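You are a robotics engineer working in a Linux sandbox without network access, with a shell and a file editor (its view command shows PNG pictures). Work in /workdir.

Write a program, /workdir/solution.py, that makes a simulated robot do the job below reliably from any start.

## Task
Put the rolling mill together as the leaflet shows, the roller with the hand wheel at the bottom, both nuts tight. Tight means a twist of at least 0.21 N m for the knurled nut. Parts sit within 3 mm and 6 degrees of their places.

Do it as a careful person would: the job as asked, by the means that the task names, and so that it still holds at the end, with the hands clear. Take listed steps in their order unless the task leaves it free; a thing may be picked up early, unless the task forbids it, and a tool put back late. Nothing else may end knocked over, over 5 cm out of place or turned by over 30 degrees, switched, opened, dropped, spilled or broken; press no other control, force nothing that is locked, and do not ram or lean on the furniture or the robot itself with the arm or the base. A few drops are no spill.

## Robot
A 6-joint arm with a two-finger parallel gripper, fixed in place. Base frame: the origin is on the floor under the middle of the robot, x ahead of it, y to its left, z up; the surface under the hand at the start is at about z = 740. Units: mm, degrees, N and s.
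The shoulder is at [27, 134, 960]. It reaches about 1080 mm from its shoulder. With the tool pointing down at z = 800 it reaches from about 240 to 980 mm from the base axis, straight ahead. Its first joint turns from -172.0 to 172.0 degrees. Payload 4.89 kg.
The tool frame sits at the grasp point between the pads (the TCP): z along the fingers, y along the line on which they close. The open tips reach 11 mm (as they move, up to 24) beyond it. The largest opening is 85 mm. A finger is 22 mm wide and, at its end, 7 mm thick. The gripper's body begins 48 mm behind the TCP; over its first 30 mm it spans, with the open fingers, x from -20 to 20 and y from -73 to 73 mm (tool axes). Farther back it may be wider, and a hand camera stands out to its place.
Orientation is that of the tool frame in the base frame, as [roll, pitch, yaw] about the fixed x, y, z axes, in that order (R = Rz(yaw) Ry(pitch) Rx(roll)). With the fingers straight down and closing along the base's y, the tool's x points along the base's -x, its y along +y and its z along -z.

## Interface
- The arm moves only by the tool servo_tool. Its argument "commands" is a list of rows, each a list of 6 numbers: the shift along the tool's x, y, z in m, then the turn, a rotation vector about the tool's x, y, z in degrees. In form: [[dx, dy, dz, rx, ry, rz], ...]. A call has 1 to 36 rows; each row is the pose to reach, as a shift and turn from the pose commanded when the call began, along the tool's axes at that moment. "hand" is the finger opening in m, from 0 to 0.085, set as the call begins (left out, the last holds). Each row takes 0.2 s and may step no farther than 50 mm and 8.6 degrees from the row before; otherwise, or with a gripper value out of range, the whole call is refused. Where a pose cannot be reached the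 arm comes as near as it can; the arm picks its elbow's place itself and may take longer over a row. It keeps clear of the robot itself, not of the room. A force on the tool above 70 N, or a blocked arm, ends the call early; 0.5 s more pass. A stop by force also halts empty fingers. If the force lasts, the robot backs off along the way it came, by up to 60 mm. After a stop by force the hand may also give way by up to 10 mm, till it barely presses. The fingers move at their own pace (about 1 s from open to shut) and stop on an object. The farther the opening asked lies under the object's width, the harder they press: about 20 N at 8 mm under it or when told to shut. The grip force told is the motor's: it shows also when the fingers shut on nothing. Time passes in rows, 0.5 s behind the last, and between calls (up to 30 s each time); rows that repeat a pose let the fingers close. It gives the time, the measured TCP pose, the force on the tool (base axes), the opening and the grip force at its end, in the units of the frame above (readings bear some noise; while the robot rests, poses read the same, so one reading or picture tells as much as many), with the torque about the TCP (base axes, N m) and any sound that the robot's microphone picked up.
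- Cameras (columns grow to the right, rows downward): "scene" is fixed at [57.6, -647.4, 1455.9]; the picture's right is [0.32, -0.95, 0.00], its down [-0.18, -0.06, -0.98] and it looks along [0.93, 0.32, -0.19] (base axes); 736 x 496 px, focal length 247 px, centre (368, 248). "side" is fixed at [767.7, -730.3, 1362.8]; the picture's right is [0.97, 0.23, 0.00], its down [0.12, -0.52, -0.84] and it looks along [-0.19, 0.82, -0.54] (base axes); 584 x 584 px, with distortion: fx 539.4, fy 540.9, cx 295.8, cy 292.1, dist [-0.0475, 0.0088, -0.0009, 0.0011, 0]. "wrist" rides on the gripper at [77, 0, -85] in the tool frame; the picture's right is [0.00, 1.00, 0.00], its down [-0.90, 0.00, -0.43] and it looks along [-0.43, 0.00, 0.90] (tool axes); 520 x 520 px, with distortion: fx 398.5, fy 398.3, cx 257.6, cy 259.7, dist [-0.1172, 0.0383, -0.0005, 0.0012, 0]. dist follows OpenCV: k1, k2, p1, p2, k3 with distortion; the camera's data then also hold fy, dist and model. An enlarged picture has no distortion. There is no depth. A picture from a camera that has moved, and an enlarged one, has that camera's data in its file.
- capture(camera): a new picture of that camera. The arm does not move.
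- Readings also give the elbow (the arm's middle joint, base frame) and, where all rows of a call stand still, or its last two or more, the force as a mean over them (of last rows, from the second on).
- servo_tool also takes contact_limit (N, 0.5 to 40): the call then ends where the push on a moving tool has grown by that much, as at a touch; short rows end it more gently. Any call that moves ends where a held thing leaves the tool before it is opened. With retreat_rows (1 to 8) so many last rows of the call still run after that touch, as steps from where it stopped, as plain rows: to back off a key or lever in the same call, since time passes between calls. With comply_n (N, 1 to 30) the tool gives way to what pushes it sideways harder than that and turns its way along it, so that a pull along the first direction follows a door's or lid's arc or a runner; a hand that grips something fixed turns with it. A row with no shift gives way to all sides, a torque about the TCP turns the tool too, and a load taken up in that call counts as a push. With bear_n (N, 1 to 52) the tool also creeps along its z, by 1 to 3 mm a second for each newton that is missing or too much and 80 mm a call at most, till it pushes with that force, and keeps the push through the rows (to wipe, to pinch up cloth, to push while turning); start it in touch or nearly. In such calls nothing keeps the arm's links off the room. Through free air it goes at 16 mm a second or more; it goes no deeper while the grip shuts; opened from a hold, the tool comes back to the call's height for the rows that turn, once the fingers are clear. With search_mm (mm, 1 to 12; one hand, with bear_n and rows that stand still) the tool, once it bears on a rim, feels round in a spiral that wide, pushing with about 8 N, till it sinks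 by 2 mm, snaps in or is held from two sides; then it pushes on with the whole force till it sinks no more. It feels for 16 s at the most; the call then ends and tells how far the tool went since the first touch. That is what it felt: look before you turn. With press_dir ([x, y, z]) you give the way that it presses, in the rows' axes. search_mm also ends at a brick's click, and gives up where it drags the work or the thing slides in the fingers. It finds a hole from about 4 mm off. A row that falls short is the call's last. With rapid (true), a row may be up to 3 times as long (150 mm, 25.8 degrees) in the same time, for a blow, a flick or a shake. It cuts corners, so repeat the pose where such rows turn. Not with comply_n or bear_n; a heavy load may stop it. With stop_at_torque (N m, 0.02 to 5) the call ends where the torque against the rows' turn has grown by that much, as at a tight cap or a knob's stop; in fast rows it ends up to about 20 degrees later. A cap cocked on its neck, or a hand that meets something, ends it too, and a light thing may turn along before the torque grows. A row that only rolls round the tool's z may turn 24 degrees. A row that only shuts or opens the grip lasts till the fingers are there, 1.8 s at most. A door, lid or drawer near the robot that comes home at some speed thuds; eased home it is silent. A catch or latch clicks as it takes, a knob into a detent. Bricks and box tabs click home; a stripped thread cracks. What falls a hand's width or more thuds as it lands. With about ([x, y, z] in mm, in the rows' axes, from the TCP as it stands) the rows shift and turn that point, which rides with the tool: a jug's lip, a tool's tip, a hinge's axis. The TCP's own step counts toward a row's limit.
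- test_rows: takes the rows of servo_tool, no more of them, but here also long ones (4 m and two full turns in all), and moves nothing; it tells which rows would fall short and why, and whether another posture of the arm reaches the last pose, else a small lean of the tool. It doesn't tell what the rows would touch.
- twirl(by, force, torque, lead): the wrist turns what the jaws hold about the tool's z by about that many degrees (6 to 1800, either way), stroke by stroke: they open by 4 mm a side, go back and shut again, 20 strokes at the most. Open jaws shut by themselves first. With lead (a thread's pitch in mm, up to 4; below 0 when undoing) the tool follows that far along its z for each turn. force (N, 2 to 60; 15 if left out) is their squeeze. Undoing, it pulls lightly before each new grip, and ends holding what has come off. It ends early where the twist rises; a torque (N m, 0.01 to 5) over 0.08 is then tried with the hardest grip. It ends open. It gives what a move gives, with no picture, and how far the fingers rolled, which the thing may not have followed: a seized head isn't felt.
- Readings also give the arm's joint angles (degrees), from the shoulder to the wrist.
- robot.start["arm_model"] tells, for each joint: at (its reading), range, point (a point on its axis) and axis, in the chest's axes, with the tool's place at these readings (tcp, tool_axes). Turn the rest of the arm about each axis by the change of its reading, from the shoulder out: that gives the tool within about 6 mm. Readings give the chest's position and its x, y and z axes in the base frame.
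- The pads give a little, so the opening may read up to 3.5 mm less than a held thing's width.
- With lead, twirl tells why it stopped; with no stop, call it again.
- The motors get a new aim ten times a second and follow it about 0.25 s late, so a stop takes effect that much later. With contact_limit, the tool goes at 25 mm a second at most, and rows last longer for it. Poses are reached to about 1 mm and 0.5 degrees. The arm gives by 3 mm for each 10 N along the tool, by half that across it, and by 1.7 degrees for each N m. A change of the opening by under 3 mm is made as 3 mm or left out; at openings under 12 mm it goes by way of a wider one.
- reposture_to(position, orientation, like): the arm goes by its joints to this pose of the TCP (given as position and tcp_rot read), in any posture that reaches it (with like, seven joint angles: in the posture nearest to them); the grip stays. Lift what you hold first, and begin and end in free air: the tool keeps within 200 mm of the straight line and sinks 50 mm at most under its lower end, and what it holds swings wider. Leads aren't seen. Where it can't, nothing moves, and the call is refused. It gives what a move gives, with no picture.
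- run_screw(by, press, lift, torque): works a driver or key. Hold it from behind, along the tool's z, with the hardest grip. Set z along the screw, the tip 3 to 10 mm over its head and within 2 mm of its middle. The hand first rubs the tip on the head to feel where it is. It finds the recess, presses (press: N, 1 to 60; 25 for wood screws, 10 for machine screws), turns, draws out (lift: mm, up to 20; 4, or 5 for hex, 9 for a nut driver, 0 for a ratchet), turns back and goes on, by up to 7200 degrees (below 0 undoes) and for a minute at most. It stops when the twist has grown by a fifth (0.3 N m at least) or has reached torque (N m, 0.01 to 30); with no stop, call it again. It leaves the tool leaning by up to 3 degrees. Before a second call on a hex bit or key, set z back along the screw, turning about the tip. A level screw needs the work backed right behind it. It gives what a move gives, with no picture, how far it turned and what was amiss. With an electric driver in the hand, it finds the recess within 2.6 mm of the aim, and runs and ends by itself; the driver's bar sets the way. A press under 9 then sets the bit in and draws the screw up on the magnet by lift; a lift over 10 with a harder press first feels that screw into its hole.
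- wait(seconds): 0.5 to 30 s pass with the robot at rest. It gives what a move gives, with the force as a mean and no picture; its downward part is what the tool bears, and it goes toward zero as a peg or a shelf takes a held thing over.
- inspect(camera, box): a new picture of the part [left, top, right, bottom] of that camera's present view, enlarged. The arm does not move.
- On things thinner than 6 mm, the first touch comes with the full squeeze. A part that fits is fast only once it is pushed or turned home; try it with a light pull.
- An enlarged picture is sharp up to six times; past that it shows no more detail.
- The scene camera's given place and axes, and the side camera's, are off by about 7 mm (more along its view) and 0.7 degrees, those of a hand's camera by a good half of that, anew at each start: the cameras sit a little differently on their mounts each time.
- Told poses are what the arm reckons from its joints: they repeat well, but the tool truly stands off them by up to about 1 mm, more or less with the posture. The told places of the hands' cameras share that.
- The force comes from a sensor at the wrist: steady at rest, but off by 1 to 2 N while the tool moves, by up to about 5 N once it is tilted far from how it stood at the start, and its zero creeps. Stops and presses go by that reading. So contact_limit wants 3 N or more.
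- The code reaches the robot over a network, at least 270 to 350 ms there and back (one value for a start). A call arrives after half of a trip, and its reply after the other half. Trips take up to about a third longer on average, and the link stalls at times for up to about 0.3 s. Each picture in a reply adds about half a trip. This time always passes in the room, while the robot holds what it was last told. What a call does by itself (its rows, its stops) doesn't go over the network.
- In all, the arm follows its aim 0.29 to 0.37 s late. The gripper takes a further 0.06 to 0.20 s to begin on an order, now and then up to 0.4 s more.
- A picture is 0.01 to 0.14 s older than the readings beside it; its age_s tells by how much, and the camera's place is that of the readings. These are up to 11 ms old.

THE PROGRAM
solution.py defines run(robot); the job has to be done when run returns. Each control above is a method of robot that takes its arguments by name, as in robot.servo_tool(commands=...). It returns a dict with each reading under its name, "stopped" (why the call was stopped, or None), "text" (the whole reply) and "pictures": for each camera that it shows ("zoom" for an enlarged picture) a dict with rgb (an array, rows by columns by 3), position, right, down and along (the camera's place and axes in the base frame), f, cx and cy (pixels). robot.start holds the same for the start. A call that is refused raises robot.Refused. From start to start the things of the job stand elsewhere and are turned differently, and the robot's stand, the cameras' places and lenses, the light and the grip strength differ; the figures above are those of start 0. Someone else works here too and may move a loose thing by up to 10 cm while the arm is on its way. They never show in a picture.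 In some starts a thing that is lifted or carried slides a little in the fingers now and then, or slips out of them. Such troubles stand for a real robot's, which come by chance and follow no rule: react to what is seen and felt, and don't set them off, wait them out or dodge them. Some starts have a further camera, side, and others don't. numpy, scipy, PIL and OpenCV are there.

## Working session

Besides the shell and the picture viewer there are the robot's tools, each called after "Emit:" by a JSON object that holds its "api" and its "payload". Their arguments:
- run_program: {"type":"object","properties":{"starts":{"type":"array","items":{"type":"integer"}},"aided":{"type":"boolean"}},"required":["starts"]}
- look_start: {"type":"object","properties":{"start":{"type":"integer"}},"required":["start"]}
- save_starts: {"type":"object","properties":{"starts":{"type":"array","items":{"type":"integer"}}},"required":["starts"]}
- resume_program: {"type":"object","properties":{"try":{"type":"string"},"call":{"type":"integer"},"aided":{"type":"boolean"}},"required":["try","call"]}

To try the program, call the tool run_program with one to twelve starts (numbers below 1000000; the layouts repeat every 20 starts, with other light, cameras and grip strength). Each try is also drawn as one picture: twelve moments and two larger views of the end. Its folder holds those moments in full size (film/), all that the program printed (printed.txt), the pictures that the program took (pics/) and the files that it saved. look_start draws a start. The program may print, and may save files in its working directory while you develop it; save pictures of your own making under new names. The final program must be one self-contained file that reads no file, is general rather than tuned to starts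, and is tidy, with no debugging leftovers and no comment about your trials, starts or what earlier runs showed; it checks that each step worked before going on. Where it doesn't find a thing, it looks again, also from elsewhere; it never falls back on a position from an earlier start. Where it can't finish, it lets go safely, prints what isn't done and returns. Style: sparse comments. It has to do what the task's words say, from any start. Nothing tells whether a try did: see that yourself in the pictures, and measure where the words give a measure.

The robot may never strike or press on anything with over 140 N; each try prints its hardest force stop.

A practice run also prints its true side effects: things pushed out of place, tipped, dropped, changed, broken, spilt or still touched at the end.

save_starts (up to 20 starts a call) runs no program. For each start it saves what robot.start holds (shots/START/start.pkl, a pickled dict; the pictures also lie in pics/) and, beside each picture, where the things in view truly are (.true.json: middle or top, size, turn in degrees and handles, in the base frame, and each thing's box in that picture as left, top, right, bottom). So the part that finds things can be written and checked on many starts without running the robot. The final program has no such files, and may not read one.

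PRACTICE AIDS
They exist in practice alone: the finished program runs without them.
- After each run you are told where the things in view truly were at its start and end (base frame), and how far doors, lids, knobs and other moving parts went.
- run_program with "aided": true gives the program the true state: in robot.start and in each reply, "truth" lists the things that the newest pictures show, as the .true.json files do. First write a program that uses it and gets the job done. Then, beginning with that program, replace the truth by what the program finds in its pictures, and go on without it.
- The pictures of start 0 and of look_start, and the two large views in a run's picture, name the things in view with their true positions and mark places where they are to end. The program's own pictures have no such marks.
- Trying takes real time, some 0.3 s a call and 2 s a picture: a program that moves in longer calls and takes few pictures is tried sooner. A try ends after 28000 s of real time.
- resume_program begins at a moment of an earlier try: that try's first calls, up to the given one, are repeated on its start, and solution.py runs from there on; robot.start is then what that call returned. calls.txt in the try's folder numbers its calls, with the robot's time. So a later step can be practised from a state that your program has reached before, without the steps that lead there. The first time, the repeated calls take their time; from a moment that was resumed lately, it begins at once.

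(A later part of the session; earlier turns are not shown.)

```bash
cd /workdir; cat src/a_geom.py src/b_models.py
```

```text
"""Assembles the rolling mill: saddles, hand-wheel roller, spring blocks, pattern roller,
pressure blocks, yoke, two nuts, feed table.

Parts are found by fitting solid models to the edges in the hand camera's pictures.
Poses are 4x4 matrices; lengths are in mm and angles in degrees.
"""
import functools
import itertools

import cv2
import numpy as np
from scipy.spatial import ConvexHull
from scipy.spatial.transform import Rotation

X, Y, Z = np.eye(3)
EYE = np.eye(4)


class Trouble(Exception):
    """A step did not work out."""


# ---------------------------------------------------------------- geometry

def unit(v):
    return v / np.maximum(np.linalg.norm(v, axis=-1, keepdims=True), 1e-9)


def pose(R=EYE[:3, :3], p=(0, 0, 0)):
    T = EYE.copy()
    T[:3, :3], T[:3, 3] = R, p
    return T


def shift(*p):
    return pose(p=np.hstack(p))


def turn(axis, angle):
    return pose(cv2.Rodrigues(np.radians(angle) * np.asarray(axis, float))[0])


def twist(v):
    return pose(cv2.Rodrigues(np.radians(v[3:]))[0], v[:3])


def untwist(T):
    return np.r_[T[:3, 3], Rotation.from_matrix(T[:3, :3]).as_rotvec(degrees=True)]


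def inv(T):
    return pose(T[:3, :3].T, -T[:3, :3].T @ T[:3, 3])


def apply(T, points):
    return np.asarray(points, float) @ T[:3, :3].T + T[:3, 3]


def gap(A, B):
    cosine = (np.sum(A[:3, :3] * B[:3, :3]) - 1) / 2
    return np.linalg.norm(A[:3, 3] - B[:3, 3]), np.degrees(np.arccos(np.clip(cosine, -1, 1)))


def line(A, B, mm, degrees=8):
    """Poses on the straight way from A to B, B included."""
    n = max(1, int(np.ceil(np.max(np.divide(gap(A, B), (mm, degrees))))))
    v = untwist(inv(A) @ B)
    return [A @ twist(v * k / n) for k in range(1, n + 1)]


def angle(a, b):
    return np.degrees(np.arccos(np.clip(unit(a) @ unit(b), -1, 1)))


def box(x, y, z):
    return np.array(list(itertools.product(x, y, z)), float)


def lathe(profile, at=(0, 0), sides=24, axis=2):
    a = (np.arange(sides) + 0.5) * 2 * np.pi / sides
    V = np.vstack([np.c_[at[0] + r * np.cos(a), at[1] + r * np.sin(a), np.full(sides, h)] for r, h in profile])
    return np.roll(V, axis + 1, axis=1)


class Shape:
    """A union of convex pieces, with sample points on its outer edges."""

    def __init__(self, pieces, holes=(), bevel=0.0, step=1.5):
        self.pieces, self.corners, self.step = pieces, np.vstack(pieces), step
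        planes, edges = [], []
        for V, radius in zip(pieces, np.broadcast_to(bevel, len(pieces))):
            hull = ConvexHull(V)
            planes.append(np.unique(hull.equations.round(5), axis=0))
            N = hull.equations[:, :3]
            for i, face in enumerate(hull.simplices):
                for k, j in enumerate(hull.neighbors[i]):
                    if j > i and N[i] @ N[j] < 0.9999:
                        a, b = V[np.delete(face, k)]
                        n = max(1, round(np.linalg.norm(b - a) / step))
                        edges += [[a + (b - a) * (s + 0.5) / n, unit(b - a), N[i], N[j], [radius] * 3]
                                  for s in range(n)]
        self.planes = np.vstack(planes)
        self.first = np.cumsum([0] + [len(p) for p in planes[:-1]])
        edges = np.array(edges)
        p, n1, n2 = edges[:, 0], edges[:, 2], edges[:, 3]
        c = np.sum(n1 * n2, 1, keepdims=True)
        bare = [self.distance(p + 0.1 * unit(c * a - b) + 0.02 * a) > 0 for a, b in ((n1, n2), (n2, n1))]
        edges = list(edges[bare[0] & bare[1]])
        for x, y, z, r, side in holes:
            for a in np.linspace(0, 2 * np.pi, max(16, int(6 * r / step)), endpoint=False):
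                out = np.array([np.cos(a), np.sin(a), 0])
                edges.append([np.array([x, y, z]) + r * out, np.cross(Z, out), side * Z, -out, [0] * 3])
        self.p, self.t, self.n1, self.n2, self.bevel = np.array(edges).transpose(1, 0, 2)
        points = np.vstack([self.corners, self.p])
        self.skin = points[np.unique(np.round(points / 3), axis=0, return_index=True)[1]]
        self.low, self.high = self.corners.min(0), self.corners.max(0)
        self.radius = np.linalg.norm(self.corners, axis=1).max()

    def distance(self, points):
        d = points @ self.planes[:, :3].T + self.planes[:, 3]
        return np.maximum.reduceat(d, self.first, axis=1).min(1)

    def reach(self, points, limit):
        """The least distance of the points, or the limit if that is less."""
        near = points[np.all((points > self.low - limit) & (points < self.high + limit), axis=1)]
        return min(limit, self.distance(near).min()) if len(near) else limit

    def hides(self, eye, points, grow=-0.05):
        """Whether the shape lies between the eye and each point."""
        height = self.planes[:, :3] @ eye + self.planes[:, 3] - grow
        rate = (points - eye) @ self.planes[:, :3].T
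        with np.errstate(divide='ignore', invalid='ignore'):
            t = -height / rate
        enter = np.maximum.reduceat(np.where(rate < 0, t, 0), self.first, axis=1)
        leave = np.minimum.reduceat(np.where(rate >= 0, t, 1), self.first, axis=1)
        return (enter < np.minimum(leave, 1)).any(1)

    def outline(self, eye, most=600):
        """Edge points that face the eye: indices, places, which are on the silhouette, and their spacing."""
        ray = unit(eye - self.p)
        f1, f2 = np.sum(ray * self.n1, 1), np.sum(ray * self.n2, 1)
        c = np.sum(self.n1 * self.n2, 1)
        rim = f1 * f2 < 0
        i = np.flatnonzero(rim | ((f1 > 0) & (f2 > 0) & (c < 0.8)))
        stride = 1 + len(i) // most
        i = i[::stride][~self.hides(eye, self.p[i[::stride]])]
        middle = self.n1[i] + self.n2[i]
        across = unit(np.cross(ray[i], self.t[i]))
        across *= np.sign(np.sum(across * middle, 1, keepdims=True))
        out = np.where(rim[i, None], across, unit(middle))
        return i, self.p[i] + self.bevel[i] * (out - middle / (1 + c[i, None])), rim[i], stride * self.step


# ---------------------------------------------------------------- the parts and the hand

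def block_shape(height, seat_above, seat_below):
    """An H-shaped bearing block with half-round seats; its x runs along the roller."""
    r, h = 7.4, height / 2
    ys = np.r_[-11.6, -r * np.cos(np.linspace(0, np.pi, 11)), 11.6]
    pieces = [np.array([[x, y, s * (h - seat * np.sqrt(max(r * r - y * y, 0)))]
                        for x in (-10.4, 10.4) for y in pair for s, seat in ((1, seat_above), (-1, seat_below))])
              for pair in zip(ys, ys[1:])]
    pieces += [box((7.4 * sx, 10.4 * sx), (11.6 * sy, 16 * sy), (-h, h)) for sx in (-1, 1) for sy in (-1, 1)]
    return Shape(pieces, bevel=0.5, step=1.2)


def roller_shape(wheel):
    pieces = [lathe([(14.5, -30), (16.05, -28.5), (16.05, 28.5), (14.5, 30)], sides=32, axis=0),
              lathe([(7.05, -57), (7.05, 66 if wheel else 57)], axis=0)]
    if wheel:
        pieces.append(lathe([(10, 64), (26.3, 68), (26.3, 80)], sides=32, axis=0))
    return Shape(pieces)


def frame_shape():
    """The origin is on the board, amid the four posts; x runs to the hand wheel, y away from the feed table."""
    pieces, bevels = [box((-75, 75), (-66, 46), (2, 15.6))], [2.5]
    for sx in (-1, 1):
        pieces += [box((35.05 * sx, 49 * sx), (-12.05, 12.05), (15.6, 30)),
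                   lathe([(5, 15.6), (5, 56.4)], (18 * sx, -42), 16),
                   lathe([(2.5, 56.4), (2.5, 61.1), (1.5, 63)], (18 * sx, -42), 12)]
        bevels += [0.9, 0, 0]
        for sy in (-1, 1):
            top = 119.1 if sx != sy else 111
            pieces += [box((35.05 * sx, 49 * sx), (12.05 * sy, 25.95 * sy), (15.6, 101.9)),
                       lathe([(3.04, 101.9), (3.04, top - 1.6), (2, top)], (42 * sx, 19 * sy), 12)]
            bevels += [0.9, 0]
    return Shape(pieces, bevel=bevels, step=2)


def fingertip(opening):
    """How far the tips reach beyond the TCP."""
    return np.sqrt(57.5 ** 2 - (opening / 2 - 5.8) ** 2) - 33.3


def finger_pieces(opening):
    w, t = opening / 2, fingertip(opening)
    pad = [(11, -37.5), (11, -5), (9.7, -1.5), (6.5, 0)]
    back = [(6.65, -7), (11.3, -7), (13.3, -12), (13.3, -37.5), (6.65, -37.5)]
    pieces = []
    for s in (-1, 1):
        pieces.append(np.array([[sx * x, s * (w + y), t + z] for x, z in pad for y in (0, 6.65) for sx in (-1, 1)]))
        pieces.append(np.array([[x, s * (w + y), t + z] for y, z in back for x in (-7.3, 7.3)]))
    return pieces


@functools.lru_cache(None)
def hand_shape(opening, whole=True):
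    """The whole hand, or only the parts that its camera sees."""
    w, t = opening / 2, fingertip(opening)
    knuckle = [(w + 1.5, t - 43), (w + 4, t - 38.5), (w + 12, t - 38.5), (w + 14, t - 44), (20, -80), (7, -80)]
    links = [(w + 5, t - 38), (w + 14, t - 37), (w + 30, t - 45), (63 + w / 4, -64 + w / 4), (63 + w / 4, -96), (15, -96)]
    pieces = finger_pieces(opening) + [box((-20, 20), (-20, 20), (-80, -48))]
    for s in (-1, 1):
        pieces += [np.array([[x, s * y, z] for y, z in outline for x in (-half, half)])
                   for outline, half in ((knuckle, 20), (links, 14))]
    if whole:
        pieces += [lathe([(32, -68), (40, -80), (40, -150)], sides=12), box((-57, -37), (-16, 16), (-135, -75)),
                   box((37, 77), (-6, 6), (-112, -90)), apply(CAMERA, box((-15, 15), (-15, 15), (-30, 3)))]
    return Shape(pieces, step=6)


class Kind:
    """A sort of thing: its shape and colour, its half turns and round axis, and the ways it can lie."""

    def __init__(self, name, shape, colour=None, flips=(), rests=(EYE,), axis=None, sure=0.62):
        self.name, self.shape, self.colour, self.rests, self.axis, self.sure = name, shape, colour, rests, axis, sure
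        self.small = shape.radius < 30
        spins = [EYE] if axis is None else [turn(axis, a) for a in range(0, 360, 15)]
        self.twins = np.array([flip @ spin for flip in [EYE] + [turn(a, 180) for a in flips] for spin in spins])

    def nearest(self, T, other):
        """Of the poses that look the same as T, the one that is turned most like the other."""
        T = min(T @ self.twins, key=lambda S: -np.sum(S[:3, :3] * other[:3, :3]))
        if self.axis is not None:
            M = T[:3, :3].T @ other[:3, :3]
            sine = self.axis @ (M - M.T)[[2, 0, 1], [1, 2, 0]]
            T = T @ turn(self.axis, np.degrees(np.arctan2(sine, np.trace(M) - self.axis @ M @ self.axis)))
        return T

    def gap(self, A, B):
        return gap(self.nearest(A, B), B)

    def slack(self, mm, degrees):
        return np.r_[mm * np.ones(3), degrees * (np.ones(3) if self.axis is None else 1.001 - self.axis)]

    def coloured(self, hues):
        return np.all((hues > self.colour[0]) & (hues < self.colour[1]), axis=-1)


# Bounds on log(red / green) and log(green / blue), with the board's hue as zero.
BLUE, RED = ((-9, -9), (-0.35, 0)), ((0.5, -9), (9, 9))
GOLD, BLACK, STEEL = ((-0.1, 0.33), (0.5, 9)), ((-0.35, -0.7), (0.3, 0.33)), ((-0.35, -0.7), (0.3, 0.5))

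CAMERA = shift(77, 0, -84.6) @ turn(Z, 90) @ turn(X, -25.5)
BLOCK_RESTS = [EYE, turn(Y, 90), turn(X, 90), turn(X, 180)]
FRAME = Kind('mill frame', frame_shape(), BLUE)
SADDLE = Kind('bronze saddle', block_shape(18, 1, 0), GOLD, [Z], BLOCK_RESTS)
SPRING = Kind('spring block', block_shape(33, 1, 1), RED, [X, Y, Z], BLOCK_RESTS[:3])
PRESSURE = Kind('pressure block', block_shape(20, 0, 1), BLACK, [Z], BLOCK_RESTS)
PLAIN = Kind('plain roller', roller_shape(True), STEEL, axis=X, sure=0.5)
PATTERN = Kind('pattern roller', roller_shape(False), GOLD, [Z], axis=X, sure=0.55)
YOKE = Kind('yoke', Shape(
    [box((-52, 52), (-27, 27), (-5, 5))],
    [(x, y, 5 * s, 3.5, s) for x in (-42, 42) for y in (-19, 19) for s in (-1, 1)]
    + [(0, 0, 5 * s, 14, s) for s in (-1, 1)], 0.2), BLUE, [X, Y, Z])
FEED = Kind('feed table', Shape(
    [box((-30, 30), (-18, 18), (-4, 4))],
    [(x, 0, 4 * s, 3.1, s) for x in (-18, 18) for s in (-1, 1)], 0.4), STEEL, [X, Y, Z])
NUT = Kind('knurled nut', Shape(
    [lathe([(13.2, -4), (13.85, -3.2), (13.85, 6.6), (13.2, 7.5)], sides=32), lathe([(8.5, -7.5), (8.5, -4)])],
    [(0, 0, 7.5 * s, 3.3, s) for s in (-1, 1)], step=1.2), STEEL, (), [EYE, turn(X, 90), turn(X, 180)], Z, 0.55)
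BOARD = Kind('board', Shape([box((-330, 330), (-195, 105), (-9, 0))], step=6))
LEAFLET = Kind('leaflet', Shape(
    [np.array([[x, y, z] for x in (-210, 210) for y, z in ((0, 0), (135, 265), (193, 0))])], step=6), sure=0.7)
CRADLE = Kind('cradle', Shape([box((37 * s, 47 * s), (-21, 21), (-31, 2)) for s in (-1, 1)], step=3))
RISER = Kind('riser', Shape([box((-26, 26), (-14, 14), (-15, -5))], step=3))
STANDS = {PLAIN: CRADLE, PATTERN: CRADLE, YOKE: RISER, FEED: RISER}

# The leaflet's steps, with each part's place in the frame.
STEPS = [(SADDLE, (-42, 0, 39)), (SADDLE, (42, 0, 39)), (PLAIN, (0, 0, 47.6)),
         (SPRING, (-42, 0, 64.5)), (SPRING, (42, 0, 64.5)), (PATTERN, (0, 0, 80.6)),
         (PRESSURE, (-42, 0, 91)), (PRESSURE, (42, 0, 91)), (YOKE, (0, 0, 107)),
         (NUT, (-42, 19, 119.5)), (NUT, (42, -19, 119.5)), (FEED, (0, -42, 60.4))]
```

```bash
cd /workdir; cat src/c_vision.py src/d_search.py
```

```text
# ---------------------------------------------------------------- fitting models to pictures

class View:
    """An undistorted picture; `told` is the camera pose that came with it."""

    def __init__(self, picture, mount=EYE, opening=85.0):
        self.rgb, self.f = picture['rgb'], picture['f']
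        self.centre = np.array([picture['cx'], picture['cy']]) - 0.5
        axes = np.array([picture['right'], picture['down'], picture['along']], float).T
        self.told = pose(Rotation.from_matrix(axes).as_matrix(), picture['position'])
        self.camera = self.told @ mount
        self.hand = hand_shape(round(opening), False), self.told @ inv(CAMERA)
        self.size = np.array(self.rgb.shape[1::-1])
        self.tones, self.blurs = self.rgb.astype(np.float32) + 14, {}

    def pixels(self, points):
        return points[:, :2] / np.maximum(points[:, 2:], 1) * self.f + self.centre

    def project(self, points):
        return self.pixels(apply(inv(self.camera), np.atleast_2d(points)))

    def rays(self, uv):
        uv = np.atleast_2d(uv)
        return np.c_[(uv - self.centre) / self.f, np.ones(len(uv))] @ self.camera[:3, :3].T

    def on_level(self, uv, z):
        rays, eye = self.rays(uv), self.camera[:3, 3]
        return eye + rays * (z - eye[2]) / np.minimum(rays[:, 2:], -1e-3)

    def inside(self, uv, margin=2):
        return np.all((uv > margin) & (uv < self.size - 1 - margin), axis=-1)

    def covered(self, shapes, grow=0.0):
        """The pixels that show any of the (shape, pose) pairs, grown by so many mm."""
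        mask = np.zeros(self.rgb.shape[:2], np.uint8)
        for shape, T in shapes:
            for piece in shape.pieces:
                q = apply(inv(self.camera) @ T, piece)
                if q[:, 2].max() > 20:
                    q[:, 2] = np.maximum(q[:, 2], 20)
                    corners = cv2.convexHull(self.pixels(q).round().astype(np.int32))
                    cv2.fillConvexPoly(mask, corners, 1)
                    cv2.polylines(mask, [corners], True, 1, 1 + int(2 * grow * self.f / q[:, 2].mean()))
        return mask > 0

    def scale(self, point):
        """The size of a pixel at a point."""
        return apply(inv(self.camera), point)[2] / self.f

    def blurred(self, blur):
        if blur not in self.blurs:
            self.blurs[blur] = cv2.GaussianBlur(self.tones, (0, 0), blur)
        return self.blurs[blur]

    def hues(self):
        tones = np.log(self.blurred(1.0))
        return tones[..., :2] - tones[..., 1:]

    def sample(self, uv, blur):
        flat = uv.reshape(len(uv), -1, 2).astype(np.float32)
        values = cv2.remap(self.blurred(blur), flat, None, cv2.INTER_LINEAR, borderMode=cv2.BORDER_REPLICATE)
        return values.reshape(uv.shape[:-1] + (3,))


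class Matches:
    """Pairs a shape's visible edge points with picture edges up to `reach` mm away."""

    def __init__(self, view, shape, T, reach, blockers=()):
        C = inv(view.camera) @ T
        i, p, rim, self.spacing = shape.outline(inv(C)[:3, 3])
        q = apply(C, p)
        keep = view.inside(view.pixels(q), 4) & (q[:, 2] > 20)
        for other, B in [view.hand, *blockers] if blockers is not None else []:
            k = np.flatnonzero(keep)
            B = inv(B) @ view.camera
            keep[k] = ~other.hides(B[:3, 3], apply(B, q[k]), grow=0.4)
        self.view, self.index, self.p, self.rim, q = view, i[keep], p[keep], rim[keep], q[keep]
        self.count = len(q)
        self.line, self.weight, self.offset = np.zeros((self.count, 3)), np.zeros(self.count), np.zeros(self.count)
        if not self.count:
            return
        self.mm = np.median(q[:, 2]) / view.f
        uv = view.pixels(q)
        along = view.pixels(q + 0.1 * shape.t[self.index] @ C[:3, :3].T) - uv
        length = np.linalg.norm(along, axis=1) * self.mm / 0.1
        along = unit(along)
        normal = along[:, ::-1] * [-1, 1]
        stride = 2.0 ** np.clip(np.round(np.log2(reach / self.mm / 7)), -0.5, 3)
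        n = int(max(reach / self.mm, 2.5) / stride) + 2
        s = np.arange(-n, n + 1) * stride
        beside = np.array([-1.5, 0, 1.5]) * max(stride, 0.4 / self.mm)
        grid = uv[:, None, None] + s[:, None, None] * normal[:, None, None] + beside[:, None] * along[:, None, None]
        profile = view.sample(grid, max(0.7, 0.6 * stride)).mean(2)
        rise = profile[:, 2:] - profile[:, :-2]
        slope = np.linalg.norm(rise / profile.mean(1, keepdims=True), axis=2)
        contrast = np.linalg.norm(rise / profile[:, 1:-1], axis=2)[:, 1:-1]
        a, b, c = slope[:, :-2], slope[:, 1:-1], slope[:, 2:]
        merit = np.sqrt(contrast) * np.exp(-(s[2:-2] / s[-1]) ** 2 * 1.2) * ((b > a) & (b >= c))
        best = np.arange(self.count), merit.argmax(1)
        a, b, c = a[best], b[best], c[best]
        found = s[2:-2][best[1]] + stride * np.clip(0.5 * (c - a) / np.maximum(2 * b - a - c, 1e-6), -0.5, 0.5)
        hit = uv + found[:, None] * normal
        self.line = np.c_[normal, -np.sum(normal * (hit - view.centre), 1) / view.f]
        self.offset = found * self.mm
        self.weight = (np.clip((contrast[best] - 0.03) / 0.12, 0, 1) * (merit[best] > 0) * np.minimum(length, 1)
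                       * np.where(self.rim, 1, 0.5))
        self.length = np.minimum(length, 1) * np.where(self.rim, 1, 0.5)

    def misses(self, C):
        """How far in mm each point lies off its edge, with the shape at C in the camera's frame."""
        q = apply(C, self.p)
        return np.sum(q * self.line, 1) / q[:, 2] * self.mm * self.view.f

    def support(self):
        """The length of edge that is borne out by the picture, and the length that is in view."""
        if not self.count:
            return 0.0, 0.0
        good = self.weight * np.exp(-(self.offset / max(0.4, 0.9 * self.mm)) ** 2)
        return good.sum() * self.spacing, self.length.sum() * self.spacing


def fit(shape, T, views, reaches=(4, 2.5, 1.5, 0.8, 0.6), slack=(30, 30, 30, 30, 30, 30), blockers=(), anchor=None):
    """Refines a pose; `slack` is how far it may stray from `anchor` along and about its own axes.

    Returns the pose and the share of its edges that the pictures bear out.
    """
    anchor = T if anchor is None else anchor
    stiff = 1 / np.asarray(slack, float) ** 2
    for reach in reaches:
        matches = [m for m in (Matches(v, shape, T, reach, blockers) for v in views) if m.count]
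        for _ in range(4):
            H, g = np.diag(stiff), stiff * untwist(inv(anchor) @ T)
            for m in matches:
                C = inv(m.view.camera) @ T
                q, miss = apply(C, m.p), m.misses(C)
                n = m.line @ C[:3, :3] * (m.mm * m.view.f / q[:, 2:])
                J = np.c_[n, np.radians(np.cross(m.p, n))]
                spread = max(0.35 * reach, 0.5 * m.mm)
                w = m.weight / (1 + (miss / spread) ** 2) ** 2 / (3 * spread) ** 2
                H, g = H + J.T @ (J * w[:, None]), g + J.T @ (miss * w)
            T = T @ twist(-np.linalg.solve(H, g))
    good, seen = np.sum([Matches(v, shape, T, 0.8, blockers).support() for v in views], axis=0)
    return T, good / max(seen, 30)


# ---------------------------------------------------------------- searching pictures

def edge_maps(view, reach, known):
    """For twelve directions: how well an edge that runs that way is matched within `reach` pixels.

    What the known shapes cover counts neither for nor against a match.
    """
    blur = float(np.clip(np.round(reach / 2) / 2, 0.8, 2.5))
    tones = view.blurred(blur)
    gx, gy = (cv2.Sobel(tones, cv2.CV_32F, *d) / tones * (blur / 3) for d in ((1, 0), (0, 1)))
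    a, b, c = np.sum(gx * gx, 2), np.sum(gx * gy, 2), np.sum(gy * gy, 2)
    strength, across = np.clip((np.sqrt(a + c) - 0.06) / 0.2, 0, 1), np.arctan2(2 * b, a - c)
    disc = cv2.getStructuringElement(cv2.MORPH_ELLIPSE, (2 * max(1, round(0.6 * reach)) + 1,) * 2)
    maps = [cv2.dilate(strength * np.maximum(-np.cos(across - np.float32(k * np.pi / 6)), 0) ** 3, disc)
            for k in range(12)]
    maps = np.array([cv2.GaussianBlur(m, (0, 0), 0.5 * reach) for m in maps]) - 0.4
    maps[:, [0, -1]] = maps[:, :, [0, -1]] = maps[:, view.covered(known, 1.5)] = -0.05
    return maps


def grid(half, step):
    s = np.arange(-np.ceil(half / step), np.ceil(half / step) + 1) * step
    return box(s, s, [0])


def search(kind, view, families, offsets, reach, keep, maps):
    """Tries all poses at all offsets and returns the best distinct ones.

    The poses of a family show the camera the same side of the shape.
    """
    shape, to_camera = kind.shape, inv(view.camera)
    moves = (offsets @ to_camera[:3, :3].T).astype(np.float32)
    (width, height), found = view.size, []
    for poses in families:
        C = to_camera @ np.array(poses)
        eye = inv(C[0])[:3, 3]
        i, p, rim, spacing = shape.outline(eye, 150)
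        weight = np.linalg.norm(np.cross(shape.t[i], unit(eye - p)), axis=1) * np.where(rim, 1, 0.5) * spacing
        q, t = C[:, :3, :3] @ p.T + C[:, :3, 3:], C[:, :3, :3] @ shape.t[i].T
        runs = np.arctan2(t[:, 1] - t[:, 2] * q[:, 1] / q[:, 2], t[:, 0] - t[:, 2] * q[:, 0] / q[:, 2])
        layer = (np.round(runs * 12 / np.pi).astype(np.int32) % 12 * height)[:, None]
        x, y, z = (q[:, None, k].astype(np.float32) + moves[:, k, None] for k in range(3))
        z = np.float32(view.f) / np.maximum(z, 1)
        u = np.clip(x * z + np.float32(view.centre[0] + 0.5), 0, width - 1).astype(np.int32)
        v = np.clip(y * z + np.float32(view.centre[1] + 0.5), 0, height - 1).astype(np.int32)
        scores = maps.ravel()[(layer + v) * width + u] @ weight.astype(np.float32)
        found += [(s.max(), T, offsets[s.argmax()]) for s, T in zip(scores, poses)]
    best = []
    for _, T, offset in sorted(found, key=lambda f: -f[0])[:12 * keep]:
        T = shift(offset) @ T
        if len(best) < keep and all(np.any(np.greater(kind.gap(T, B), (2 * reach, 100 * reach / shape.radius)))
                                    for B in best):
            best.append(T)
    return best


def lying_poses(rests, at, step):
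    return [[shift(at) @ turn(Z, yaw) @ rest] for rest in rests for yaw in np.arange(0, 360, step)]


def tumbled_poses(kind, view, at, step):
    """Families that turn each side of a part to the camera, at every roll."""
    sight = unit(view.camera[:3, 3] - at)
    facing = shift(at) @ pose(Rotation.align_vectors([sight], [Z])[0].as_matrix())
    rolls = facing @ np.array([turn(Z, roll) for roll in np.arange(0, 360, step)])
    families = []
    for polar in np.arange(step / 2, 180, step):
        for azimuth in np.linspace(0, 360, int(360 / step * np.sin(np.radians(polar))) + 1, endpoint=False):
            side = turn(Y, -polar) @ turn(Z, -azimuth)
            if np.argmax(kind.twins[:, :3, :3] @ side[2, :3] @ [1, 0.01, 0.02]) == 0:
                families.append(rolls @ side)
    return families


def best_fit(kind, view, guesses, reaches, slack, blockers=()):
    return max((fit(kind.shape, T, [view], reaches, slack, blockers) for T in guesses), key=lambda found: found[1])


def recognise(kind, view, at, spread, blockers):
    """The best pose for a part that is seen about so many mm from a point, and how well it fits."""
    reach = 2 if kind.small else 2.5
    maps, offsets = edge_maps(view, reach / view.scale(at), [view.hand]), grid(spread, reach) @ view.camera[:3, :3].T
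    guesses = search(kind, view, lying_poses(kind.rests, at, 10 if kind.small else 3), offsets, reach, 4, maps)
    if kind.small:
        guesses += search(kind, view, tumbled_poses(kind, view, at, 12), offsets, reach, 6, maps)
    return best_fit(kind, view, guesses, (3, 2, 1.5, 1, 1, 0.6), kind.slack(12, 30), blockers)


def spots(view, level, known):
    """Places where something small stands out from its ground, the plainest first."""
    mm = view.scale(view.on_level(view.size / 2, level)[0])
    tones = np.log(view.blurred(0.7))
    d = tones - np.log(cv2.medianBlur(view.rgb, 2 * int(32 / mm) + 1).astype(np.float32) + 14)
    odd = np.abs(d.mean(2)) + 2 * np.abs(d[..., 0] - d[..., 1]) + np.abs(d[..., 1] - d[..., 2])
    busy = np.sqrt(sum(cv2.Sobel(tones, cv2.CV_32F, *way) ** 2 for way in ((1, 0), (0, 1))).sum(2)) / 3
    odd = 0.6 * np.minimum(odd, 0.7) + 0.8 * np.minimum(busy, 0.7)
    odd[view.covered([view.hand, *known], 3)] = 0
    strength = cv2.GaussianBlur(odd, (0, 0), 8 / mm)
    centred = cv2.GaussianBlur(np.clip(strength - 0.25, 0, 0.25), (0, 0), 9 / mm)
    around = np.ones((2 * int(10 / mm) + 1,) * 2)
    strength = cv2.dilate(strength, around)
    peaks = np.argwhere((centred == cv2.dilate(centred, around)) & (centred > 0.02))
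    return sorted([(strength[v, u], view.on_level([u, v], level)[0]) for v, u in peaks], key=lambda s: -s[0])


def blue_patches(view, level):
    """Where a picture shows a large blue thing within reach, the largest first."""
    hues = view.hues()
    hues -= np.median(hues, axis=(0, 1))
    blue = (hues.sum(2) < -0.85) & (hues[..., 1] < -0.4)
    _, _, stats, centres = cv2.connectedComponentsWithStats(blue.astype(np.uint8))
    places = view.on_level(centres[1:], level)
    patches = [(n * view.scale(p) ** 2, p) for n, p in zip(stats[1:, 4], places) if 300 < np.hypot(*p[:2]) < 1050]
    return [p for area, p in sorted(patches, key=lambda patch: -patch[0]) if area > 1500]
```

```bash
cd /workdir; cat src/e_arm.py src/f_room.py src/g_scout.py
```

```text
# ---------------------------------------------------------------- the arm

SHOULDER, OFFSET, UPPER, FORE, WRIST, HAND = np.array([60, 0, 960]), 134, 425, 392, 100, 242
JOINT_RANGE = np.array([[-165, -80, 14, 30, 22, -170], [165, 105, 152, 250, 158, 170]])
FLANGE = pose(np.array([-X, Z, Y]).T, HAND * Y)


def forward(q):
    """The tool's pose at these joint angles, and points along the forearm and wrist."""
    elbow = shift(SHOULDER) @ turn(Z, q[0]) @ turn(Y, q[1]) @ shift(UPPER * Z) @ turn(Y, q[2])
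    wrist = elbow @ shift(0, OFFSET, FORE) @ turn(Y, -q[3])
    head = wrist @ shift(WRIST * X) @ turn(X, -q[4])
    links = np.vstack([apply(elbow, np.linspace(0, FORE, 8)[:, None] * Z),
                       apply(wrist, [[0, -65, 0], [0, 0, 0], [50, 0, 0]]), apply(head, [[0, -15, 0], [0, 55, 0]])])
    return head @ turn(Y, q[5]) @ FLANGE, links


def joints(T):
    """The joint angles that reach a tool pose with the elbow up, or None."""
    w = T[:3, 3] - HAND * T[:3, 2] - SHOULDER
    if np.hypot(*w[:2]) < OFFSET + 120:
        return None
    pan = np.arctan2(w[1], w[0]) - np.arcsin(OFFSET / np.hypot(*w[:2]))
    A = turn(Z, -np.degrees(pan))[:3, :3]
    R, w = A @ T[:3, :3], A @ w
    lean = np.arctan2(-R[0, 2], -R[2, 2])
    u = np.array([np.cos(lean), 0, -np.sin(lean)])
    x, _, z = w - WRIST * u
    bend = np.arccos(np.clip((x * x + z * z - UPPER ** 2 - FORE ** 2) / (2 * UPPER * FORE), -1, 1))
    lift = np.arctan2(x, z) - np.arctan2(FORE * np.sin(bend), UPPER + FORE * np.cos(bend))
    q = np.degrees([pan, lift, bend, lift + bend - lean, np.arccos(np.clip(R[1, 2], -1, 1)),
                    np.arctan2(u @ R[:, 1], -u @ R[:, 0])])
    return q if np.all((q > JOINT_RANGE[0]) & (q < JOINT_RANGE[1])) else None


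def effort(a, b):
    """Roughly how many degrees the tool has to turn or travel between two sets of joint angles."""
    d = a - b
    return np.linalg.norm([2 * d[0], 1.5 * d[1], d[2], d[1] + d[2] - d[3], d[4], d[5] - d[0]])


class Arm:
    """Moves the tool through poses and takes pictures with the hand camera."""

    def __init__(self, robot):
        self.robot, self.lens, self.mount = robot, robot.start['pictures']['wrist'], EYE
        self.T = self.read(robot.start)
        self.asked = self.opening

    def read(self, reply):
        self.reply, self.opening = reply, reply['opening']
        self.q = np.delete(reply['joint angles'], 2)
        return pose(Rotation.from_euler('xyz', reply['tcp_rot'], degrees=True).as_matrix(), reply['position'])

    def move(self, path, opening=None, stride=45, rest=1, **options):
        """Goes straight from pose to pose; returns whether it got to the end."""
        rows = [T for A, B in zip([self.T] + path, path) for T in line(A, B, stride)] + path[-1:] * rest
        if opening is not None:
            options['hand'], self.asked = opening / 1000, opening
        while rows:
            n = len(list(itertools.takewhile(lambda T: gap(self.T, T)[1] < 160, rows[:36])))
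            commands = [list(untwist(inv(self.T) @ T) * [0.001, 0.001, 0.001, 1, 1, 1]) for T in rows[:n]]
            reached = self.read(self.robot.servo_tool(commands=commands, **options))
            self.T, rows = rows[n - 1], rows[n:]
            if self.reply['stopped'] or max(gap(reached, self.T)) > (12 if rows else 5):
                self.T = reached
                return False
        return True

    def set_opening(self, opening):
        self.move([self.T], opening, rest=0)

    def look(self, target=None, radius=0):
        """A picture of a ball round the target, or of the whole view."""
        lens = self.lens
        size = np.array(lens['rgb'].shape[1::-1])
        corner, side = np.zeros(2), size.min()
        if target is not None:
            q = apply(inv(self.T @ CAMERA @ self.mount), target)
            xy = q[:2] / q[2]
            k1, k2 = lens.get('dist', (0, 0))[:2]
            middle = xy * (1 + k1 * (xy @ xy) + k2 * (xy @ xy) ** 2) * lens['f'] + [lens['cx'], lens['cy']]
            side = np.clip(2 * radius * lens['f'] / q[2], side / 7, side)
            corner = np.clip(middle - side / 2, 0, size - side)
        picture = self.robot.inspect(camera='wrist', box=[int(v) for v in (*corner, *(corner + side))])
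        view = View(picture['pictures']['zoom'], self.mount, self.opening)
        self.T = view.told @ inv(CAMERA)
        return view


# ---------------------------------------------------------------- finding room for the hand

TABLE, BOARD_HEIGHT = 740, 9


class Thing:
    """Something on the table; `place` is its pose in the mill's frame, once it belongs to the mill."""

    def __init__(self, kind, T, place=None):
        self.kind, self.T, self.place = kind, T, place

    @property
    def at(self):
        return self.T[:3, 3]


class Room:
    """What stands on the table, and the ways round it."""

    def __init__(self):
        self.table, self.things, self.mill = TABLE, [], EYE

    def move_mill(self, T):
        self.mill = T
        for thing in self.things:
            if thing.place is not None:
                thing.T = T @ thing.place

    def loose(self):
        return [t for t in self.things if t.place is None and t.kind.colour]

    def lacks(self, kind):
        return sum(t.kind is kind for t in self.things) < sum(k is kind for k, _ in STEPS)

    def shapes(self, *ignore):
        """All that can hide something."""
        return [(t.kind.shape, t.T) for t in self.things if t not in ignore and t.kind is not BOARD]

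    def clearance(self, shape, T, limit, ignore=()):
        """How near a shape comes to the table and the things on it, up to the limit."""
        least = min(limit, (shape.corners @ T[2, :3]).min() + T[2, 3] - self.table)
        things = [t for t in self.things if t not in ignore]
        for thing, d in zip(things, shape.distance(apply(inv(T), np.reshape([t.at for t in things], (-1, 3))))):
            other = thing.kind.shape
            if d - other.radius < least and least > 0:
                M = inv(T) @ thing.T
                least = other.reach(apply(inv(M), shape.skin), shape.reach(apply(M, other.skin), least))
        return least

    def arm_fits(self, q):
        if q is None:
            return False
        links = forward(q)[1]
        return links[:, 2].min() > self.table + 75 and all(
            t.kind.shape.reach(apply(inv(t.T), links), 70) >= 70 for t in self.things if t.kind.shape.radius > 100)

    def room_for(self, T, opening, limit, load=None, ignore=()):
        """The clearance of the hand, and of a load given as (shape, pose in the hand)."""
        least = self.clearance(hand_shape(2 * round(opening / 2)), T, limit, ignore)
        return self.clearance(load[0], T @ load[1], least, ignore) if load and least > 0 else least

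    def route(self, start, q, goal, opening, load=None):
        """A free way to the goal by the joints, drawing up and back at either end where that is needed."""
        margin = self.room_for(goal, opening, self.room_for(start, opening, 25, load), load) - 1

        def drawn_back(T, height):
            outward = unit((T[:3, 3] - SHOULDER) * [1, 1, 0])
            return shift(height * (Z - 0.5 * outward * (np.hypot(*T[:2, 3]) > 700))) @ T

        for rise, fall in sorted(itertools.product((0, 40, 90, 160, 260), repeat=2), key=sum):
            stops = [q, joints(drawn_back(start, rise)) if rise else q, joints(drawn_back(goal, fall)), joints(goal)]
            if any(s is None for s in stops):
                continue
            fine = [a + (b - a) * s for a, b in zip(stops, stops[1:])
                    for s in np.linspace(0, 1, 1 + int(np.ceil(effort(a, b) / 1.5)))[1:]]
            path = [forward(s)[0] for s in fine]
            order = sorted(range(len(path) - 2), key=lambda k: k * 5 % 8)
            if all(self.room_for(path[k], opening, margin, load) >= margin and self.arm_fits(fine[k])
                   for k in order if k % 2):
                return thin_out(start, path[:-1] + [goal])
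        return None

    def viewpoint(self, q, target, distance, elevations, azimuths=range(0, 360, 20), opening=85):
        """The handiest tool pose that shows the target, clear of the fingers and of other things."""
        choices = []
        for (rank, elevation), azimuth, roll in itertools.product(enumerate(elevations), azimuths, (0, 180)):
            sight = turn(Z, azimuth + 90) @ turn(X, 90 + elevation) @ turn(Z, roll)
            T = shift(target) @ sight @ shift(-distance * Z) @ turn(X, -9) @ inv(CAMERA)
            there = joints(T)
            if there is not None:
                choices.append((effort(q, there) + 60 * rank + angle(T[:3, 2], -Z), T, there))
        for _, T, there in sorted(choices, key=lambda c: c[0]):
            eye = (T @ CAMERA)[:3, 3]
            hidden = any(t.kind.shape.hides(apply(inv(t.T), eye), apply(inv(t.T), [target]), 8)[0]
                         for t in self.things if t.kind.shape.distance(apply(inv(t.T), [target]))[0] > 15)
            if not hidden and self.arm_fits(there) and self.room_for(T, opening, 25) >= 25:
                return T
        return None


def thin_out(start, path):
    """Keeps as few of the poses as one row's step allows."""
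    kept = [start]
    for T, following in zip(path, path[1:]):
        if np.any(np.greater(gap(kept[-1], following), (44, 7.9))):
            kept.append(T)
    return kept[1:] + path[-1:]


# ---------------------------------------------------------------- finding things

PADS = Kind('finger pads', Shape(finger_pieces(85.2), step=1))
FIRST_ROUND = [(40, -20), (-220, -20), (280, -20)]
SECOND_ROUND = [(130, -130), (130, 80), (370, 90), (370, -130), (-110, -130), (-110, 80), (-330, -20)]


class Scout:
    """Finds things with the hand camera and keeps the room up to date."""

    def __init__(self, arm, room):
        self.arm, self.room, self.board_hue = arm, room, None

    def go(self, T, opening=85, load=None):
        path = None if T is None else self.room.route(self.arm.T, self.arm.q, T, opening, load)
        return path is not None and self.arm.move(path, None if load else opening)

    def face(self, target, distance, elevations=(80, 68), azimuths=range(0, 360, 20)):
        return self.go(self.room.viewpoint(self.arm.q, target, distance, elevations, azimuths))

    def calibrate(self, view):
        """The open finger pads show how the camera really sits on the hand."""
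        view.camera, steps = view.told, np.arange(-18, 18.1, 1.5)
        guesses = search(PADS, view, [[view.told @ inv(CAMERA)]], box(steps, steps, steps), 1.5, 1,
                         edge_maps(view, 5, []))
        T, share = best_fit(PADS, view, guesses, (2, 1.5, 1, 1, 0.6, 0.5, 0.5), (30, 30, 30, 1, 1, 1), None)
        if share > PADS.sure:
            self.arm.mount = inv(CAMERA) @ inv(T) @ view.told
            view.camera = view.told @ self.arm.mount
        return share > PADS.sure

    def find_mill(self):
        """Stays above the tallest things until the frame and the leaflet are known."""
        room, pictures = self.room, self.arm.robot.start['pictures']
        hints = [p for name in ('scene', 'side') if name in pictures
                 for p in blue_patches(View(pictures[name]), TABLE + 40)[:2]]
        hints += [apply(turn(Z, a), [r, 0, TABLE + 40]) for r in (620, 800) for a in (20, 0, -20, -40, -60, 40)]
        room.table = TABLE + 270
        for hint in hints:
            view = self.face(hint, 400) and self.arm.look()
            if not view or not self.calibrate(view):
                continue
            on_board = np.r_[hint[:2], TABLE + BOARD_HEIGHT]
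            guesses = search(FRAME, view, lying_poses([EYE], on_board, 5), grid(160, 5), 6, 5,
                             edge_maps(view, 6, [view.hand]))
            T, share = best_fit(FRAME, view, guesses, (8, 5, 3, 2), (30, 30, 6, 1, 1, 30))
            if share > FRAME.sure and view.inside(view.project(T[:3, 3]), 80)[0]:
                room.things = [Thing(FRAME, T, EYE), Thing(BOARD, T)]
                room.move_mill(T)
                if self.refit_mill(self.arm.look(apply(T, 40 * Z), 125), 8):
                    return self.find_leaflet()
        raise Trouble('the mill frame was not found')

    def refit_mill(self, view, reach=3, blockers=()):
        room = self.room
        level = shift(room.mill[:3, 3]) @ turn(Z, np.degrees(np.arctan2(room.mill[1, 0], room.mill[0, 0])))
        others = room.shapes(room.things[0]) + list(blockers)
        T, share = fit(FRAME.shape, room.mill, [view], (reach, 2, 1.2, 0.8, 0.6), (10, 10, 2, 0.3, 0.3, 5), others, level)
        if share > 0.45:
            room.move_mill(T)
        return share > 0.45

    def find_leaflet(self):
        room, F = self.room, self.room.mill
        poses = [[F @ shift(0, 170, -BOARD_HEIGHT) @ turn(Z, yaw)] for yaw in range(-15, 16)]
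        for station in FIRST_ROUND + SECOND_ROUND:
            view = self.face(apply(F, [*station, 0]), 430) and self.arm.look()
            if not view:
                continue
            known = room.shapes()
            guesses = search(LEAFLET, view, poses, grid(150, 3) @ F[:3, :3].T, 3, 6, edge_maps(view, 3, [view.hand, *known]))
            T, share = best_fit(LEAFLET, view, guesses, (4, 3, 2), (30, 30, 0.5, 0.2, 0.2, 30), known)
            bare = view.covered([(BOARD.shape, F)]) & ~view.covered([view.hand, *known])
            if share > LEAFLET.sure and view.inside(view.project(T[:3, 3]), 0)[0] and bare.any():
                room.things.append(Thing(LEAFLET, T))
                room.table, self.board_hue = F[2, 3] - BOARD_HEIGHT, np.median(view.hues()[bare], axis=0)
                return
        raise Trouble('the leaflet was not found, so it is not safe to reach down')

    def tinted(self, kind, view, T):
        shown = view.covered([(kind.shape, T)]) & ~view.covered([view.hand])
        return shown.any() and kind.coloured(np.median(view.hues()[shown], axis=0) - self.board_hue)

    def in_sight(self, view, at, radius, ignore=()):
        """Whether the camera sees most of a ball."""
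        points = at + 0.6 * radius * np.vstack([view.camera[:3, :2].T, -view.camera[:3, :2].T])
        return view.inside(view.project(points)).all() and not any(
            shape.hides(apply(inv(T), view.camera[:3, 3]), apply(inv(T), points)).sum() > 1
            for shape, T in [view.hand, *self.room.shapes(*ignore)])

    def identify(self, kinds, at):
        """Enlarges a place and notes the part that lies there, if it is of one of these kinds."""
        view = self.arm.look(at, max(k.shape.radius for k in kinds) * 1.1 + 16)
        (u, v), r = view.project(at)[0].astype(int), int(14 / view.scale(at))
        hues = view.hues()[max(v - r, 0):v + r, max(u - r, 0):u + r] - self.board_hue
        found = []
        for kind in kinds:
            if hues.size and kind.coloured(hues).mean() > 0.2 and not any(share > 0.78 for share, _, _ in found):
                T, share = recognise(kind, view, at, 12 if kind.small else 16, self.room.shapes())
                if share > kind.sure and self.tinted(kind, view, T):
                    found.append((share, kind, T))
        if found:
            _, kind, T = max(found, key=lambda f: f[0])
            self.room.things.append(Thing(kind, T))
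            stand = STANDS.get(kind)
            if stand and T[2, 3] + stand.shape.low[2] > self.room.mill[2, 3] - 5:
                self.room.things.append(Thing(stand, T))
        return bool(found)

    def scan(self, faintest):
        """Drops the parts that are gone from the present view and adds those that are new in it."""
        room, view = self.room, self.arm.look()
        for thing in room.loose():
            kind = thing.kind
            if self.in_sight(view, thing.at, kind.shape.radius, [thing]) and fit(
                    kind.shape, thing.T, [view], (2.5, 1.5), kind.slack(3, 3), room.shapes(thing))[1] < 0.4:
                room.things.remove(thing)
        level = room.mill[2, 3] + 8
        middle = view.on_level(view.size / 2, level + 12)[0]
        for kind in filter(room.lacks, (PLAIN, PATTERN, YOKE, FEED)):
            known = [(t.kind.shape, t.T) for t in room.things if t.kind not in (BOARD, CRADLE, RISER)]
            guesses = search(kind, view, lying_poses([EYE], middle, 6), grid(270, 6), 5, 4, edge_maps(view, 5, [view.hand, *known]))
            fits = [fit(kind.shape, T, [view], (6, 4, 2.5, 1.5), kind.slack(20, 10), known) for T in guesses]
            for T, share in sorted(fits, key=lambda f: -f[1]):
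                if (share > 0.6 * kind.sure and view.inside(view.project(apply(T, kind.shape.corners)), 0).all()
                        and self.tinted(kind, view, T) and self.identify([kind], T[:3, 3])):
                    break
        for strength, at in spots(view, level, room.shapes()):
            kinds = list(filter(room.lacks, (NUT, SPRING, SADDLE, PRESSURE)))
            x, y, _ = apply(inv(room.mill), at)
            if (kinds and strength > faintest and abs(x) < 480 and -260 < y < 330 and self.in_sight(view, at, 30)
                    and all(np.linalg.norm(t.at - at) > 20 for t in room.loose())):
                self.identify(kinds, at)

    def survey(self, kinds, near=None):
        """Looks over the table until all parts of these kinds are known; returns whether they are."""
        F = self.room.mill
        stations = [(apply(F, [*s, 0]), 430, (80, 68), 0.56) for s in FIRST_ROUND]
        stations += [(apply(F, [*s, 0]), 340, (65, 80), 0.42) for s in SECOND_ROUND]
        if near is not None:
            stations.insert(0, (np.r_[near[:2], F[2, 3]], 400, (80, 68, 55), 0.56))
        for target, distance, elevations, faintest in stations:
            if any(map(self.room.lacks, kinds)) and self.face(target, distance, elevations):
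                self.scan(faintest)
        return not any(map(self.room.lacks, kinds))

    def refresh(self, thing):
        """Looks for a part about where it was; returns whether it is there."""
        kind, blockers = thing.kind, self.room.shapes(thing)
        view = self.arm.look(thing.at, kind.shape.radius * 1.1 + 12)
        T, share = fit(kind.shape, thing.T, [view], (4, 3, 2, 1.2, 0.8, 0.6), kind.slack(8, 15), blockers)
        if kind.small or share < kind.sure:
            T, share = max((T, share), recognise(kind, view, thing.at, 8, blockers), key=lambda f: f[1])
        if share > 0.85 * kind.sure and self.tinted(kind, view, T):
            thing.T = kind.nearest(T, thing.T)
            return True
        return False
```

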